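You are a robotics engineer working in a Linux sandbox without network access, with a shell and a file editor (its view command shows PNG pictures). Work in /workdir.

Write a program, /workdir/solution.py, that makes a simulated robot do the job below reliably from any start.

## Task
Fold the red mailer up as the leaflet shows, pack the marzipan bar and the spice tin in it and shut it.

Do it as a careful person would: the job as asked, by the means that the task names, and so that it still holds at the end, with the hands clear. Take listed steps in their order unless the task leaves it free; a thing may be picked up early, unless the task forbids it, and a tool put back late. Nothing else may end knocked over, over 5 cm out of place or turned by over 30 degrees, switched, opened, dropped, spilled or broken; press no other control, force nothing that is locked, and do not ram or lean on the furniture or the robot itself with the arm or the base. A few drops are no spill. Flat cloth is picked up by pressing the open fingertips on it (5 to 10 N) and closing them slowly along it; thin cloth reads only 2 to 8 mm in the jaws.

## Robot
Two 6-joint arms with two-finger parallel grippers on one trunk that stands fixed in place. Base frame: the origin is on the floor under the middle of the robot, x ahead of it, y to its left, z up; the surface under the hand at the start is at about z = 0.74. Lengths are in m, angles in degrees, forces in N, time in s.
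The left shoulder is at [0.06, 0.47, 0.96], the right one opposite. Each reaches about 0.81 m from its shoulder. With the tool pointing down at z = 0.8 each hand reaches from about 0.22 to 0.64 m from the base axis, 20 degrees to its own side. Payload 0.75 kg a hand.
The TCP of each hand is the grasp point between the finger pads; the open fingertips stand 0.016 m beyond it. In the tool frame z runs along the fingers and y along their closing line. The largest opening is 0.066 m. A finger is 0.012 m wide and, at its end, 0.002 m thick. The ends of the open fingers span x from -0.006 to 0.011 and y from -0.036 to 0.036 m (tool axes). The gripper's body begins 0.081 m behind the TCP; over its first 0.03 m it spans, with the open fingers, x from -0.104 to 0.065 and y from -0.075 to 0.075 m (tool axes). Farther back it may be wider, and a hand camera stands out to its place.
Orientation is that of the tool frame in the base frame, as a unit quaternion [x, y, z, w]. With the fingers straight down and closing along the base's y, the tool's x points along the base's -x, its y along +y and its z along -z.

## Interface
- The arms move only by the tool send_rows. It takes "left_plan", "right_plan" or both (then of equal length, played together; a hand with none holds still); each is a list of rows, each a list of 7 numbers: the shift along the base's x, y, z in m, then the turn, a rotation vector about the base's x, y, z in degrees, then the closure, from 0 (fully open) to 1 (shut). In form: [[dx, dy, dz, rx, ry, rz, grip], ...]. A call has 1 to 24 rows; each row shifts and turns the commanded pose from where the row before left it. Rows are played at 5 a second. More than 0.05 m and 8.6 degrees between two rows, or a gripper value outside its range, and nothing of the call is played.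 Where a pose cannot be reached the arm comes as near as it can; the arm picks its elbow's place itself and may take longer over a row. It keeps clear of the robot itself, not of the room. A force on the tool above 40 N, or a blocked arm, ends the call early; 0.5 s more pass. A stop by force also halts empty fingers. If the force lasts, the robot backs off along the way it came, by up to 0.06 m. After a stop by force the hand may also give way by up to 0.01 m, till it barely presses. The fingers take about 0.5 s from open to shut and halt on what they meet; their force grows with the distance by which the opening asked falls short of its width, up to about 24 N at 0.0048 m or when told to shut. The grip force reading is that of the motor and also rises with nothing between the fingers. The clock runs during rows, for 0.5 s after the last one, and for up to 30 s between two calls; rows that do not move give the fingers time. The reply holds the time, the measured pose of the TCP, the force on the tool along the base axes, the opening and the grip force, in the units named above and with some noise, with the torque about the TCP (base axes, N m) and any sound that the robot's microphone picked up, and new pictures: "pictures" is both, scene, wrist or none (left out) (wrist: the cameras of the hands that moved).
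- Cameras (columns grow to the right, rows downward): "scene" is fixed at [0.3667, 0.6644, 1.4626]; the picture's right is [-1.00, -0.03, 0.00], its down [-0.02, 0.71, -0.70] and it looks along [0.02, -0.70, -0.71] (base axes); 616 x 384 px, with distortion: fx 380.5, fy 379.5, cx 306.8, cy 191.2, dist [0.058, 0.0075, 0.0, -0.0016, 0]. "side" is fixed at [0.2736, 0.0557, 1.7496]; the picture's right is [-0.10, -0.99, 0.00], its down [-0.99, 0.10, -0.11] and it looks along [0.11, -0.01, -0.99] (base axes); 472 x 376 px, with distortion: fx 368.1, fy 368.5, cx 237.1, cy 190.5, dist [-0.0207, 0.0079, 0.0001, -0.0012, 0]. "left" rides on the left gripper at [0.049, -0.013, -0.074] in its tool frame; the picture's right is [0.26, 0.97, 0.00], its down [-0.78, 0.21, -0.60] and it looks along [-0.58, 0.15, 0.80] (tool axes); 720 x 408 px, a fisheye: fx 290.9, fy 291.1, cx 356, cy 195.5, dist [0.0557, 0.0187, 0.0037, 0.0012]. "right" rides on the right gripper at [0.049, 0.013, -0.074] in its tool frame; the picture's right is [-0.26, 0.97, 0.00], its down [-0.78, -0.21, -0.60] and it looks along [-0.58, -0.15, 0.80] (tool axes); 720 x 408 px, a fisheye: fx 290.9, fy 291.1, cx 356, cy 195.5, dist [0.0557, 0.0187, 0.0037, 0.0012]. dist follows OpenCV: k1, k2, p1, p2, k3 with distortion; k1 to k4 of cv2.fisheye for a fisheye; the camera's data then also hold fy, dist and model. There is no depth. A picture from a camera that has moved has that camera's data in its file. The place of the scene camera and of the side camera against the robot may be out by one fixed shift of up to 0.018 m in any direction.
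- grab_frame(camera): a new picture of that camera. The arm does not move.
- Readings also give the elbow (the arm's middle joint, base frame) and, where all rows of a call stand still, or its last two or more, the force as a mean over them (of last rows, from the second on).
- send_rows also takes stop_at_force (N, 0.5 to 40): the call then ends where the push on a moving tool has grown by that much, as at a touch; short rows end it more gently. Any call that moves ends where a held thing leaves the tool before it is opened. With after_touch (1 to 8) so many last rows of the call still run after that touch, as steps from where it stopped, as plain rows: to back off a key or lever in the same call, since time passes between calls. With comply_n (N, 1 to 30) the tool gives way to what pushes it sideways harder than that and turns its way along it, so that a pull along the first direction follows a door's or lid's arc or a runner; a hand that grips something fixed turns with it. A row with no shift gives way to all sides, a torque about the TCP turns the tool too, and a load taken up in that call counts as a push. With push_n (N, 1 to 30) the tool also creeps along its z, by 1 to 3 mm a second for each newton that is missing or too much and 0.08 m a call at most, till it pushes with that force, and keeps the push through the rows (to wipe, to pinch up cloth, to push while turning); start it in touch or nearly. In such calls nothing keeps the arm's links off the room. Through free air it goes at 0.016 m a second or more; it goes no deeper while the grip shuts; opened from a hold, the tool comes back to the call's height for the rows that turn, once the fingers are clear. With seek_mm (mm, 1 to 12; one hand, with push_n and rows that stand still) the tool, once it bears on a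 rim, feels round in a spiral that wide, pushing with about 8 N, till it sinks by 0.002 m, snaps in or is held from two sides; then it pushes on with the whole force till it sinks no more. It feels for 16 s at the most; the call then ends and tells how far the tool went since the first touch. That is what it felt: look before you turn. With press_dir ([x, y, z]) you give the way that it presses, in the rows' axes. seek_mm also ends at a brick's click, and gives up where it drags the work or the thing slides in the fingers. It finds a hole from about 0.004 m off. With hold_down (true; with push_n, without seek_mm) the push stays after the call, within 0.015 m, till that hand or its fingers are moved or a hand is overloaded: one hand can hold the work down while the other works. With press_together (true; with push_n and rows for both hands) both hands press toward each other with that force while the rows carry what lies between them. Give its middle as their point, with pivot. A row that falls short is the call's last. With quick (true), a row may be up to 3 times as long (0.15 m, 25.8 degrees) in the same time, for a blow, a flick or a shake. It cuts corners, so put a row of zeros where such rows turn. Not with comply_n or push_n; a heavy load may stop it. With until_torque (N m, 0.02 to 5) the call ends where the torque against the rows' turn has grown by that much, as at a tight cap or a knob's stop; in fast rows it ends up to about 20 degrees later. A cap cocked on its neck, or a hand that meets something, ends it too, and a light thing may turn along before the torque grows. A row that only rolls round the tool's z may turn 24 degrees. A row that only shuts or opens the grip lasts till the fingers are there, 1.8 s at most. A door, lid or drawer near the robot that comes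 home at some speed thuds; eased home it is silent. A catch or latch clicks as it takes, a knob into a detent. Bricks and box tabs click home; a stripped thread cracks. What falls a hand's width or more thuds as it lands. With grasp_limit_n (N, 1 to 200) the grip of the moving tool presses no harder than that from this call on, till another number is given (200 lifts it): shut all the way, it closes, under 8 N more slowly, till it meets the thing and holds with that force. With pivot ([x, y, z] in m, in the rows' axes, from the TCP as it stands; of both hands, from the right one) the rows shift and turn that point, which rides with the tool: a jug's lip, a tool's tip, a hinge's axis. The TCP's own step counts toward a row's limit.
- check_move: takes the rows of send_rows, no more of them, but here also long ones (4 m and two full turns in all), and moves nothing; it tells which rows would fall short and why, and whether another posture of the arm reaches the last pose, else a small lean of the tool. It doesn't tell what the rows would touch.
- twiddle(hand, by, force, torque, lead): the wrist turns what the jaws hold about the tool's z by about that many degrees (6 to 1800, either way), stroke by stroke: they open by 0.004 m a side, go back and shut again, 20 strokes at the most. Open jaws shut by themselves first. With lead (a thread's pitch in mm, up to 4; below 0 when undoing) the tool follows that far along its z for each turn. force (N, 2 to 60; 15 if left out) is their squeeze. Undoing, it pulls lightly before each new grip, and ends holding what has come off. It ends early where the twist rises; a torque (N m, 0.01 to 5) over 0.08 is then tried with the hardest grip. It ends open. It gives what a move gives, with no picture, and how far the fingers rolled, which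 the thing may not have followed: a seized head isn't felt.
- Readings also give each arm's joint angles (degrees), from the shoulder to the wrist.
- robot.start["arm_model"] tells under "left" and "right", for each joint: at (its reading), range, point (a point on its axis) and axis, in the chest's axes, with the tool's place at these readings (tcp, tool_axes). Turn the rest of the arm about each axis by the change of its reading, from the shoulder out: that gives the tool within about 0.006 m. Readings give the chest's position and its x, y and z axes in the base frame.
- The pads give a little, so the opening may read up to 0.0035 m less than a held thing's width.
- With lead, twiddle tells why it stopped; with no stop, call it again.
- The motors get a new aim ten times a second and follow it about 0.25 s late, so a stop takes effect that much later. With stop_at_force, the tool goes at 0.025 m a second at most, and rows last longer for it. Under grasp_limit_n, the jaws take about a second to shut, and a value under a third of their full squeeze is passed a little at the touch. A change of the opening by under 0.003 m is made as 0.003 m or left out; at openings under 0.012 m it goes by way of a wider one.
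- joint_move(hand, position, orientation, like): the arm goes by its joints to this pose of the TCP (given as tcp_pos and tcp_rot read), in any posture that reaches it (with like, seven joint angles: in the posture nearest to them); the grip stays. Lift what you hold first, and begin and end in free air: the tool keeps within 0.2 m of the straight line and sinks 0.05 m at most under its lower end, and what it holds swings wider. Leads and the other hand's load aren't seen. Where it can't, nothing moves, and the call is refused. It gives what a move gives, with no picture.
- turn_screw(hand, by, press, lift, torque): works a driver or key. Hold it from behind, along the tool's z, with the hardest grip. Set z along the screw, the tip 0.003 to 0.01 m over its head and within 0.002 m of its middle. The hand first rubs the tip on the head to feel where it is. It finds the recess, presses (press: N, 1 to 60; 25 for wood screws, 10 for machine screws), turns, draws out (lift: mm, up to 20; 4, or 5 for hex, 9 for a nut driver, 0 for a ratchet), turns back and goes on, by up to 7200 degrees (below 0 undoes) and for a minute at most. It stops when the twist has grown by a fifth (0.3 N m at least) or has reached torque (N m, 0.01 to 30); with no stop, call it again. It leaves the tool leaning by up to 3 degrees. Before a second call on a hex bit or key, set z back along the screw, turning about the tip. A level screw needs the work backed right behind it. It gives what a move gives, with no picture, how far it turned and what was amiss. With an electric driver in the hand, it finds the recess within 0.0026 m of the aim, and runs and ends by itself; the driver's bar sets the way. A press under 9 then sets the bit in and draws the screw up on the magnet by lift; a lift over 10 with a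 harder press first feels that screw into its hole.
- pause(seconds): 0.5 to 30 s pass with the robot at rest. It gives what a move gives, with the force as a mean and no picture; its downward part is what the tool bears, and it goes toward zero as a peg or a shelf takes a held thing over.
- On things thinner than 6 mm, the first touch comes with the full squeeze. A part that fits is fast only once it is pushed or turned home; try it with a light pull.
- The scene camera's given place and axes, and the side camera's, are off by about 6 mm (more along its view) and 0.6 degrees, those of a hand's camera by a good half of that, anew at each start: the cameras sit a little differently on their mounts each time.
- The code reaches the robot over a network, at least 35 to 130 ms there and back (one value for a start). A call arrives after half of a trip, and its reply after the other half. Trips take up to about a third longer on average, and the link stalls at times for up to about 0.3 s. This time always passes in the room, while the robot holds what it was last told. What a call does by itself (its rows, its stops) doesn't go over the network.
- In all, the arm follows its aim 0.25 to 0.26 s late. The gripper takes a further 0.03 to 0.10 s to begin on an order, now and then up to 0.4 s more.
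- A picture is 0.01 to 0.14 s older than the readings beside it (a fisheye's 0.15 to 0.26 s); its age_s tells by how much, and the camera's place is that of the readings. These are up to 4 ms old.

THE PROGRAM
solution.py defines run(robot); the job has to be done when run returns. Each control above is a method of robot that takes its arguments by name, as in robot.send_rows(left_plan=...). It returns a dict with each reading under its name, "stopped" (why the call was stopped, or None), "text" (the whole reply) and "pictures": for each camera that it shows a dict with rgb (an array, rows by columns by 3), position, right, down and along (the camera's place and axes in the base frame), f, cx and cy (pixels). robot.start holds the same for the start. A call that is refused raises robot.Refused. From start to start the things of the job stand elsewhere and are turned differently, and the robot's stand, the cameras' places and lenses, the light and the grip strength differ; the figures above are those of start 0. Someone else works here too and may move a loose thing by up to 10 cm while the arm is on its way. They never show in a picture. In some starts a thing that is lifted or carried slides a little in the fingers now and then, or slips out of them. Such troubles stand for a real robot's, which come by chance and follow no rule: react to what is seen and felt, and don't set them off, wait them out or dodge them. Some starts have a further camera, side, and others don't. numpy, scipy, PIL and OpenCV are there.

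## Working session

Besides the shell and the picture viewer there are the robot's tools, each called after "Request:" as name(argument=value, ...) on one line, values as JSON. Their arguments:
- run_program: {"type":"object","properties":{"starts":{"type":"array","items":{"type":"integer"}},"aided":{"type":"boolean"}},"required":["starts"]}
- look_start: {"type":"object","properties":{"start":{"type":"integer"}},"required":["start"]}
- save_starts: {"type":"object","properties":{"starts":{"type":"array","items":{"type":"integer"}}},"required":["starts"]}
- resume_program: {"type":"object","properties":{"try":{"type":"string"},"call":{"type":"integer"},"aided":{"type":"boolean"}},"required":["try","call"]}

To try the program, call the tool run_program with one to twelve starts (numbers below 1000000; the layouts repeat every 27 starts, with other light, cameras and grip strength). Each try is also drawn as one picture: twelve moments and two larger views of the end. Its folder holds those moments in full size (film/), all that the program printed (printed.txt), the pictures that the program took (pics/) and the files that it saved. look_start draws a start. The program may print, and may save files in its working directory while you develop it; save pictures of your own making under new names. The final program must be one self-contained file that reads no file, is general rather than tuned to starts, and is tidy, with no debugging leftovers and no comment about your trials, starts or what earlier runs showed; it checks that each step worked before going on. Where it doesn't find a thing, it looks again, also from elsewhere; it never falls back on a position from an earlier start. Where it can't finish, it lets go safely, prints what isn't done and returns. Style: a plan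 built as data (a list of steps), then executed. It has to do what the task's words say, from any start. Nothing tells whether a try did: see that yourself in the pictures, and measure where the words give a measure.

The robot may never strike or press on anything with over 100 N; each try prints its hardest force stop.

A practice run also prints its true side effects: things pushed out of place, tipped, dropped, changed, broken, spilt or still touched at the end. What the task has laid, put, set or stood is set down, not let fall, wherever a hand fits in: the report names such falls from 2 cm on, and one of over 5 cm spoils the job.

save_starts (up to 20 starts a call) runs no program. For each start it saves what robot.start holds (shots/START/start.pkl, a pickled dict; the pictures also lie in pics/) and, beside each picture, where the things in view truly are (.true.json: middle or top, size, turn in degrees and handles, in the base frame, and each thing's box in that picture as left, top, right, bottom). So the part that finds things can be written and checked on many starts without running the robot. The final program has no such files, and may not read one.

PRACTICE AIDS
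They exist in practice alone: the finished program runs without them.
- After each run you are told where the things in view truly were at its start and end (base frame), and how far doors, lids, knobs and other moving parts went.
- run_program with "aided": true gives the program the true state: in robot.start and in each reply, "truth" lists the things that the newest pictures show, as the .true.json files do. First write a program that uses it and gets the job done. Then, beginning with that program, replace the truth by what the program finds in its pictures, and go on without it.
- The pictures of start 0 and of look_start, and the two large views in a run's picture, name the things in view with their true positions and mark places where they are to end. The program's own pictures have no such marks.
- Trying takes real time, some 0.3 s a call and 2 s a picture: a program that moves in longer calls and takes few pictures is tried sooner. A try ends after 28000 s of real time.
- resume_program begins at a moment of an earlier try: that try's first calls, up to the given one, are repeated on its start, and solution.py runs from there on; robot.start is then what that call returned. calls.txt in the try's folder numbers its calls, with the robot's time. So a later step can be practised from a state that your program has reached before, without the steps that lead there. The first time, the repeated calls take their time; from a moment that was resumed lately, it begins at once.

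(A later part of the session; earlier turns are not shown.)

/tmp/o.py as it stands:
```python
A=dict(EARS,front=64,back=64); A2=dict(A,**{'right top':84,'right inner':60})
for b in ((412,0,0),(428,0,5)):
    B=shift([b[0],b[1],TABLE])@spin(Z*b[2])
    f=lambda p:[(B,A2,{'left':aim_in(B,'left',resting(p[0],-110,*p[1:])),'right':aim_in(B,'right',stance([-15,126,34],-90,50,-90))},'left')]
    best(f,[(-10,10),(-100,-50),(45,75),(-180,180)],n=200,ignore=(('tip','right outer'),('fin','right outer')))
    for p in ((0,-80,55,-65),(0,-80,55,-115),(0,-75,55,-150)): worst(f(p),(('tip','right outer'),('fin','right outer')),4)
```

```bash
cd /workdir; ls; cat dev/o.py; wc -l src/*.py solution.py; tail -5 solution.py; cat tools/mk.sh
```

```text
__pycache__
backup
dev
log.txt
out
pics
runs
shots
solution.py
src
start0
tools
STOP = 4
   135 src/a_geom.py
   124 src/b_card.py
   306 src/c_track.py
   179 src/d_find.py
   289 src/e_rig.py
   195 src/f_work.py
   355 src/g_fold.py
   133 src/h_pack.py
   118 src/i_plan.py
  1941 solution.py
  3775 total
        d, e, spy.n, index = pickle.loads(zlib.decompress(base64.b64decode(STATES[min(STATES, key=lambda k: abs(k[0]-t)+abs(k[1]-p)*100)])))[:4]
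        rig = spy.rig = RIG[0] = Rig.__new__(Rig); vars(rig).update(d); rig.robot = spy; rig.take(robot.start); rig.estimate = Estimate(e['mounts']); vars(rig.estimate).update(e)
        with suppress(SystemExit): log('LEFT OVER', [s.name for s in carry_out(rig, PLAN[START if 'START' in globals() else index:])])
    log('END', spy.n, RIG[0].reply['time_s'], tr(spy.last))
STOP = 4
#!/bin/sh
cd /workdir; cat src/[a-y]_*.py dev/dbg.py "$@" > solution.py; python3 -m py_compile solution.py
```

```bash
cd /workdir; cat src/e_rig.py src/f_work.py
```

```text
# ---------------------------------------------------------------- moving

FULL_OPENING = 66.0
STIFFNESS = np.array([1.3, 4.3, 3.8, 1.1, 1.0, 0.15])  # N m a degree
SHOULDER_END = 80.8
DECK = np.array([203.0, 0, 832])  # the upper front edge of what the arms stand on

MIRROR = np.diag([1.0, -1, 1, 1])


class Trouble(Exception):
    """A step cannot go on as planned."""


class Aim:
    """A true pose of the tool, with the opening of its fingers and the force that it is to press with."""

    def __init__(self, pose, opening, force=(0, 0, 0)):
        self.pose, self.opening, self.force = pose, opening, np.array(force, float)


def aim_in(frame, hand, pose, opening=0, force=(0, 0, 0)):
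    """The aim for a pose and a force that are written for the left hand; the right one takes their mirror image."""
    if hand == 'right':
        pose, force = MIRROR @ pose @ MIRROR, MIRROR[:3, :3] @ force
    return Aim(frame @ pose, opening, frame[:3, :3] @ force)


def other(hand):
    return HANDS[1 - HANDS.index(hand)]


def heading(azimuth, dip):
    return np.array([cos(dip) * cos(azimuth), cos(dip) * sin(azimuth), -sin(dip)])


def tool_at(point, along, camera_side=-X, part=TIP):
    """The tool's pose with this part of it at a point, its fingers along one way and its camera toward another."""
    along = unit(along)
    across = unit(np.cross(along, camera_side))
    pose = np.eye(4)
    pose[:3, :3] = np.c_[np.cross(across, along), across, along]
    pose[:3, 3] = point - pose[:3, :3] @ part
    return pose


def friction_band(hand, q):
    """For waist, shoulder and elbow: by how much each sags under the arm's weight, and trails a moving command."""
    pose, axes, points = forward(hand, q)
    reach = np.linalg.norm((np.vstack([points[2:4], apply(pose, -110 * Z)]) - points[0])[:, :2], axis=1) / 100
    shoulder, elbow = reach @ [0.86, 0.36, 0.88], reach @ [-1.24, 0.36, 0.88]
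    return np.array([0, 0.01 * shoulder, 0.21 * elbow]), np.array([0.13, 0.22 + 0.08 * shoulder, 0.44])


def tip_rates(hand, q):
    """How the fingertips move for a degree of each joint."""
    pose, axes, points = forward(hand, q)
    return np.cross(axes, apply(pose, TIP) - points).T * RAD


def hand_balls(pose, opening):
    """The centres and radii of balls that cover a hand."""
    balls = [(0, y, -100, 38) for y in (-52, 0, 52)] + [(48, 0, -87, 34), (-75, 0, -112, 43), (0, 0, -175, 52)]
    balls += [(x, side * (opening / 2 + y), z, radius) for side in (1, -1)
              for x, y, z, radius in ((3, 2, 10, 8), (1, 6, -10, 14), (0, 11, -32, 22), (-2, 15, -60, 30))]
    balls = np.array(balls)
    return apply(pose, balls[:, :3]), balls[:, 3]


def room_around(balls, others, panels):
    """A hand's distance from the table and what lies on it, the robot's deck, the easel, the other hand, the mailer."""
    (centres, radii), (x, _, z) = balls, balls[0].T
    return np.array([(gap - radii).min() for gap in (
        z - TABLE - 20, np.maximum(x - DECK[0], z - DECK[2]), EASEL + 0.3 * (z - TABLE) - x,
        (np.linalg.norm(centres[:, None] - others[0], axis=2) - others[1]).min(1),
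        (panels[0] @ centres.T - panels[1][..., None]).max(1).min(0))])


class Rig:
    """Moves the arms along true poses, making up for the joints' friction and give."""

    def __init__(self, robot):
        self.robot, self.holder, self.clicks = robot, None, 0
        self.estimate = Estimate({hand: inverse(read_pose(robot.start, hand))
                                  @ camera_pose(robot.start['pictures'][hand]) for hand in HANDS})
        self.bias, self.trail = {hand: np.zeros(3) for hand in HANDS}, {hand: [] for hand in HANDS}
        self.sent, self.trend, self.goal, self.force, self.load = {}, {}, {}, {}, {}
        self.take(robot.start)
        self.opening = dict(self.width)
        self.start_anew(HANDS)

    def take(self, reply):
        self.reply = reply
        self.clicks += reply.get('heard', '').count('click')
        self.q = {hand: backward(hand, read_pose(reply, hand)) for hand in HANDS}
        self.width = {hand: reply[hand + '_gripper_width'] * 1000 for hand in HANDS}

    def start_anew(self, hands):
        """Takes the present place of these hands as the commanded one."""
        for hand in hands:
            self.sent[hand], self.goal[hand] = read_pose(self.reply, hand), self.q[hand]
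            self.trend[hand], self.force[hand], self.load[hand] = np.zeros((3, 3))

    def call(self, control, **arguments):
        """Uses one of the robot's controls that move it or let time pass."""
        try:
            self.take(getattr(self.robot, control)(**arguments))
            cause = self.reply['stopped']
        except self.robot.Refused as refusal:
            cause = refusal
        if cause:
            self.start_anew(HANDS)
            self.holder = None
            raise Trouble(f'a move was cut short ({cause})')

    def aim(self, hand, pose, opening=0, force=(0, 0, 0)):
        return aim_in(self.estimate.box, hand, pose, opening, force)

    def tool(self, hand):
        return self.estimate.tool(hand, self.q[hand])

    def aimed(self, hand):
        return Aim(self.estimate.tool(hand, self.goal[hand]), self.opening[hand], self.force[hand])

    def miss(self, hand):
        """How far the fingertips are from their aim."""
        return apply(self.tool(hand), TIP) - apply(self.aimed(hand).pose, TIP)

    def joint_miss(self, hand):
        return np.linalg.solve(tip_rates(hand, self.goal[hand])[:, :3], self.miss(hand))

    def rows(self, hand, stations):
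        """Rows that lead the joints through these stations, each with readings, opening and force."""
        rows, place = [], self.goal[hand][:3] + self.joint_miss(hand) * (not self.force[hand].any())
        for q, opening, force in stations:
            moving = abs(q[:3] - place) > 0.04
            self.trend[hand][moving] = np.sign(q[:3] - place)[moving]
            place[moving] = q[:3][moving]
            sag, trail = friction_band(hand, q)
            command = q + (force + self.load[hand]) @ tip_rates(hand, q) / RAD / 1000 / STIFFNESS
            command[:3] += self.trend[hand] * trail - sag + self.bias[hand]
            command[1] = min(command[1], SHOULDER_END)
            pose = forward(hand, command)[0]
            rows.append([*(pose[:3, 3] - self.sent[hand][:3, 3]) / 1000,
                         *rotation_vector(pose @ inverse(self.sent[hand])), 1 - opening / FULL_OPENING])
            self.sent[hand], self.goal[hand], self.opening[hand], self.force[hand] = pose, q, opening, force
        return np.array(rows)

    def send(self, stations, **options):
        """Plays the stations; a holder stays where it presses and bears the other hand's sideways push."""
        holder = self.holder
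        if holder and holder not in stations:
            stations[holder] = [(self.goal[holder], self.opening[holder],
                                 self.force[holder] * Z - (force + self.load[other(holder)]) * [1, 1, 0])
                                for _, _, force in stations[other(holder)]]
        count = max(map(len, stations.values()))
        rows = {hand: self.rows(hand, own + own[-1:] * (count - len(own))) for hand, own in stations.items()}
        parts = np.ceil(np.max([np.linalg.norm(own[:, span], axis=1) / most + 1e-9 for own in rows.values()
                                for span, most in ((slice(3), 0.048), (slice(3, 6), 8.3))], 0)).astype(int)
        for own in rows.values():
            own[:, :6] /= parts[:, None]
            own[:, 6] = np.clip(own[:, 6], 0, 1)
        rows = {hand: np.repeat(own, parts, 0).tolist() for hand, own in rows.items()}
        for first in range(0, parts.sum(), 24):
            plans = {hand + '_plan': own[first:first + 24] for hand, own in rows.items()}
            self.call('send_rows', **plans, **options)

    def stations(self, paths, pace):
        """The stations that lead each hand's fingertips straight from aim to aim, by so many mm a row."""
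        count = max(map(len, paths.values()))
        paths = {hand: [self.aimed(hand), *own, *own[-1:] * (count - len(own))] for hand, own in paths.items()}
        stations = {hand: [] for hand in paths}
        for leg in range(count):
            ends = {hand: [aim.pose @ shift(TIP) for aim in own[leg:leg + 2]] for hand, own in paths.items()}
            steps = max(max(np.linalg.norm((b - a)[:3, 3]) / pace, np.linalg.norm(rotation_vector(b @ inverse(a)))
                            / min(pace, 6)) for a, b in ends.values())
            for share in np.linspace(0, 1, int(steps) + 2)[1:]:
                for hand, own in paths.items():
                    a, b = own[leg:leg + 2]
                    stations[hand].append((self.estimate.joints(hand, blend(*ends[hand], share) @ shift(-TIP)),
                                           a.opening + (b.opening - a.opening) * share,
                                           a.force + (b.force - a.force) * share))
        for hand, own in stations.items():
            self.trail[hand] += [(q, opening) for q, opening, _ in own]
        return stations

    def follow(self, paths, pace=6.0, **options):
        """Moves softly: a hand gives way to what it meets."""
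        for hand in paths:
            self.force[hand], self.load[hand] = self.force[hand] + self.load[hand], np.zeros(3)
        self.send(self.stations(paths, pace), **options)

    def drive(self, paths, limit, pace=5.0, rows=3):
        """Moves firmly: every few rows each hand takes up, with up to so many N, the load that holds it back."""
        stations = self.stations(paths, pace)
        for first in range(0, max(map(len, stations.values())), rows):
            self.send({hand: own[first:first + rows] for hand, own in stations.items()})
            for hand in paths:
                rates, pressing = tip_rates(hand, self.goal[hand]), unit(self.force[hand])
                across = np.eye(3) - np.outer(pressing, pressing)
                give = rates / STIFFNESS @ rates.T / RAD / 1000
                load = self.load[hand] - 0.8 * across @ np.linalg.solve(give, across @ self.miss(hand))
                self.load[hand] = load * min(1, limit / (np.linalg.norm(load) + 1e-9))

    def routes(self, aims):
        """For each hand the joint angles along its way to its aim, bowed up and outward as far as is needed."""
        shares = np.linspace(0, 1, 13)
        ways = {hand: np.linspace(self.q[hand], self.estimate.joints(hand, aims[hand].pose) if hand in aims
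                                  else self.q[hand], len(shares)) for hand in HANDS}
        panels = solids(self.estimate.placed())

        def balls(hand, way):
            opening = aims[hand].opening if hand in aims else self.opening[hand]
            return [hand_balls(self.estimate.tool(hand, q), opening) for q in way]

        for hand in aims:
            others, tried = balls(other(hand), ways[other(hand)]), []
            for up, out in ((0, 0), (1, 0), (0, 1), (1, 1), (2, 0), (0, 2), (2, 1), (1, 2), (2, 2), (3, 1), (3, 3)):
                bow = np.array([out * (7 if hand == 'left' else -7), -7 * up, 2 * up, 0, 0, 0])
                way = ways[hand] + sin(shares * 180)[:, None].clip(0)**0.7 * bow
                room = np.array([room_around(*pair, panels) for pair in zip(balls(hand, way), others)])
                wanted = np.minimum(room[0] + 40 * shares[:, None], room[-1] + 40 * shares[::-1, None]).clip(None, 18)
                tried.append(((wanted - room).max(), len(tried), way))
                if tried[-1][0] < 3:
                    break
            ways[hand] = min(tried)[2]
        return {hand: ways[hand] for hand in aims}

    def swing(self, aims):
        """Takes each hand to its aim by its joints, through free air."""
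        ways = self.routes(aims)
        legs = np.max([(abs(np.diff(way, axis=0)) / [3.5, 3.5, 4.5, 9, 7, 10]).max(1) for way in ways.values()], 0)
        clock = np.r_[0, np.cumsum(legs + 1e-6)]
        shares = np.linspace(0, 1, int(clock[-1]) + 3)[1:]
        times = (shares + (1 - cos(shares * 180)) / 2) / 2 * clock[-1]
        self.load.update({hand: np.zeros(3) for hand in aims})
        self.send({hand: [(np.array([np.interp(time, clock, joint) for joint in way.T]), aims[hand].opening, 0 * Z)
                          for time in times] for hand, way in ways.items()})
        for hand in aims:
            self.trail[hand] = [(self.goal[hand], self.opening[hand])]
            if abs(self.q[hand] - self.goal[hand]).max() > 2.5:
                self.renew(hand)
        self.learn(aims, 0.3)

    def renew(self, hand):
        """Gives a free hand its whole pose anew: rows only add to the last command, which a stop may have changed."""
        pose = self.sent[hand]
        self.call('joint_move', hand=hand, position=(pose[:3, 3] / 1000).tolist(),
                  orientation=Rotation.from_matrix(pose[:3, :3]).as_quat().tolist(),
                  like=list(self.reply[hand + '_joint angles']))

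    def retrace(self, hand):
        """Takes a hand back the way that it came since its last swing, leaving out any loops."""
        trail, way = self.trail[hand], [(self.q[hand], self.opening[hand])]
        while trail:
            gaps = np.array([abs(q - way[-1][0]).max() + abs(opening - way[-1][1]) / 8 for q, opening in trail])
            index = np.argmax(gaps < gaps.min() + 0.5)
            way, trail = way + [trail[index]], trail[:index]
        self.load[hand] = np.zeros(3)
        if way[1:]:
            self.send({hand: [(q, opening, 0 * Z) for q, opening in way[1:]]})
        self.trail[hand] = []

    def learn(self, hands, gain):
        """Corrects the later commands by what these free hands have missed their aims by."""
        for hand in hands:
            self.bias[hand] = np.clip(self.bias[hand] - gain * self.joint_miss(hand), -0.8, 0.8)

    def settle(self, hands, within=1.0):
        """Corrects free hands till their fingertips are where they were aimed."""
        for _ in range(3):
            off = [hand for hand in hands if np.linalg.norm(self.miss(hand)) > within]
            if not off:
                return
            self.learn(off, 0.7)
            self.send({hand: [(self.goal[hand], self.opening[hand], np.zeros(3))] * 2 for hand in off})

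    def grip(self, hand, opening, **options):
        """Moves the fingers alone, and waits for them."""
        self.opening[hand] = opening
        self.trail[hand] += [(self.goal[hand], opening)]
        self.call('send_rows', **{hand + '_plan': [[0] * 6 + [1 - opening / FULL_OPENING]] * 2}, **options)
        return self.width[hand]

    def look(self, hand):
        picture = self.robot.grab_frame(camera=hand)['pictures'][hand]
        return View(hand, picture, self.q[hand], self.width[hand], self.estimate.mounts[hand])


# ---------------------------------------------------------------- working on the mailer
# Poses and forces are written for the left hand and the left side, in the mailer's axes.

LOWER = np.array([4.0, FULL_OPENING / 2, 16])  # the tip of the open hand's lower finger


def stance(point, azimuth, dip, roll=-90, below=0):
    """The tool's pose by its fingers' heading; at roll 0 its camera is underneath, at -90 to its right.

    The point lies so far from the fingertips' middle toward the lower finger."""
    along = heading(azimuth, dip)
    camera_side = apply(spin(along * roll), heading(azimuth, dip + 90))
    return tool_at(point, along, camera_side, TIP - Y * below * np.sign(roll))


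def resting(x, y, azimuth, dip, roll, height=CARD):
    """The pose of the shut fingers standing on a level face."""
    pose = stance([x, y, height], azimuth, dip, roll)
    return shift(Z * (height - apply(pose, FINGER_END[1:3])[:, 2].min())) @ pose


def on(panel, point, angles):
    """Where a point of the flat blank gets to at these crease angles."""
    return apply(fold_up(angles)[panel], point)


def moved(aim, by=(0, 0, 0), force=(0, 0, 0)):
    return Aim(shift(by) @ aim.pose, aim.opening, force)


def above(aim, by=70):
    """The aim drawn back along its fingers."""
    return moved(aim, 12 * Z - by * aim.pose[:3, 2])


def beside(rig, hand, aim, by):
    """The aim shifted in the mailer's axes; y is toward the hand's own side."""
    return moved(aim, rig.aim(hand, np.eye(4), force=by).force)


def approach(rig, aims):
    """Swings the hands to their aims, and makes sure that the mailer is still where it was."""
    rig.swing(aims)
    views = [rig.look(hand) for hand in aims]
    borne, gainsaid = rig.estimate.agreement(views, 12)
    if gainsaid > max(25, borne):
        raise Trouble('the mailer is not where it was')
    return views


def press_down(rig, spots, force):
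    rig.follow({hand: [moved(spot, 10 * Z), moved(spot, 4 * Z)]
                + [moved(spot, force=-force * share * Z) for share in (0, 0.3, 0.55, 0.8, 1)]
                for hand, spot in spots.items()}, pace=8)
    if any(abs(rig.miss(hand)[2]) > 9 for hand in spots):
        raise Trouble('a finger has not come down on the spot to be held')


def hold(rig, hand, spot, force):
    press_down(rig, {hand: spot}, force)
    rig.holder = hand


def lift_off(rig, hands, rise):
    rig.holder = None
    rig.follow({hand: [moved(rig.aimed(hand)), moved(rig.aimed(hand), rise * Z)] for hand in hands}, pace=10)


def shift_hold(rig, spot, force, rise, pace=15):
    hand = rig.holder
    lift_off(rig, [hand], rise)
    rig.follow({hand: [moved(spot, rise * Z)]}, pace=pace)
    hold(rig, hand, spot, force)


def release(rig, rise=10, by=90):
    """The holder lets go, and draws back along its fingers."""
    hand = rig.holder
    spot = rig.aimed(hand)
    lift_off(rig, [hand], rise)
    rig.follow({hand: [above(spot, by)]}, pace=15)


def overfold(rig, hand, aim, force):
    """Keeps a wall pressed past its place till its crease has taken a set."""
    for share in (0.6, 1):
        rig.follow({hand: [moved(aim, force=share * rig.estimate.box[:3, :3] @ force)] * 2})
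    rig.call('pause', seconds=12)


def withdraw(rig):
    """Takes both hands out of the work, the holder last."""
    for hand in sorted(HANDS, key=lambda hand: hand == rig.holder):
        if hand == rig.holder:
            rig.holder = None
        for _ in range(3):
            with suppress(Trouble):
                rig.retrace(hand)
                break
    rig.holder = None


def handle(estimate, hand):
    """Where a hand presses on the mailer to slide it."""
    angles, turn = estimate.angles, estimate.place[2] * (1 if hand == 'left' else -1)
    if angles['back'] < 20:
        return spin(Z * -turn) @ resting(*apply(spin(Z * turn), [20 + 0.9 * turn, 66, 0])[:2], -70, 55, -65)
    if angles[hand + ' outer'] > 70:
        return resting(0, 95, -90, 40, -90, RIM)
    if angles[hand + ' top'] > 10:
        return resting(-12, 36, -80, 83, 100)
    return resting(-28, 130, -90, 55, -110) if angles['front'] < 40 else resting(0, 132, -90, 55, 120)


def drag(rig, place):
    """Slides the mailer to this x, y and yaw under the fingertips of both hands."""
    start = rig.estimate.place
    spots = {hand: rig.aim(hand, handle(rig.estimate, hand)) for hand in HANDS}
    approach(rig, {hand: moved(spot, 40 * Z) for hand, spot in spots.items()})
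    press_down(rig, spots, 8)

    def slid(spot, share):
        tip = apply(spot.pose, TIP)
        motion = standing(*start + (place - start) * share**np.array([0.7, 0.7, 1])) @ inverse(standing(*start))
        return moved(spot, apply(motion, tip) - tip, -8 * Z)

    rig.drive({hand: [slid(spot, share) for share in (0.25, 0.5, 0.75, 1, 1, 1, 1)] for hand, spot in spots.items()},
              7, pace=7, rows=4)
    rig.estimate.put(place, 8, 3)
    lift_off(rig, HANDS, 40)


LOW = stance([-30, 135, 150], -85, 27, 180)
HIGH = stance([0, 200, 330], -85, 15, 180)
ASIDE = stance([-60, 170, 190], -65, 35, 180)


def look_from(rig, lookout):
    """A picture from each hand; they keep their distance from the deck and the easel wherever the mailer is."""
    frame = standing(*np.clip(rig.estimate.place, [335, -70, -16], [480, 70, 16]))
    rig.swing({hand: aim_in(frame, hand, lookout, FULL_OPENING) for hand in HANDS})
    return [rig.look(hand) for hand in HANDS]


def survey(rig, creases, guesses, lookouts=(LOW,)):
    """Finds where the mailer stands and how these creases stand, beginning with each guess in turn."""
    views = [view for lookout in lookouts for view in look_from(rig, lookout)]
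    for further in (ASIDE, HIGH, None):
        bent = [crease for crease in CREASES if (crease in guesses[0].handled or crease in creases)
                and not crease.endswith(('top', 'inner'))]
        searches = [(guess, creases, [guess.place]) for guess in guesses]
        for guess, sought, starts in searches + [(guess, bent, places_around(guess.place)) for guess in guesses]:
            found = fitted(guess, views, sought, starts)
            if fits(found, views):
                rig.estimate = found
                return
        if further is not None:
            views = views[-2:] + look_from(rig, further)
    raise Trouble('the mailer cannot be made out')


def bring(rig, place):
    """Drags the mailer till it stands near this x, y and yaw."""
    for attempt in range(5):
        off = rig.estimate.place - place
        if abs(off[0]) < 11 and abs(off[1]) < 14 and abs(off[2]) < 4.5:
            return
        before = deepcopy(rig.estimate)
        drag(rig, place)
        survey(rig, [], [rig.estimate, before])
    raise Trouble('the mailer does not slide to its place')


CALIBRATION = [tool_at(point, heading(azimuth, dip), camera_side) for point, azimuth, dip, camera_side in (
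    ((270, 130, 900), -60, 80, (-1, 0, 0)), ((300, 170, 830), -90, 35, (-1, 0, 0)),
    ((350, 150, 830), -150, 70, (-0.3, 1, 0)), ((350, 130, 830), -10, 70, (-1, -0.5, 0)))]


def calibrate(rig):
    """Finds the flat blank, and from its outline how far the arms and their cameras are off their readings."""
    rig.estimate.put([330, 0, 0], 15, 5)
    estimate, views = deepcopy(rig.estimate), []
    for pose in CALIBRATION:
        rig.swing({hand: aim_in(np.eye(4), hand, pose, FULL_OPENING) for hand in HANDS})
        views += [rig.look(hand) for hand in HANDS]
    for hand, mount in estimate.mounts.items():
        moves = [find_mount(view, mount) for view in views if view.hand == hand]
        estimate.mounts[hand] = shift(np.median(moves, 0)) @ mount
    views = [View(view.hand, view.picture, view.q, view.opening, estimate.mounts[view.hand]) for view in views]
    estimate = calibrated(estimate, views)
    if not all(fits(estimate, [view]) for view in views):
        raise Trouble('the pictures do not agree on where the blank lies')
    rig.estimate = estimate
```

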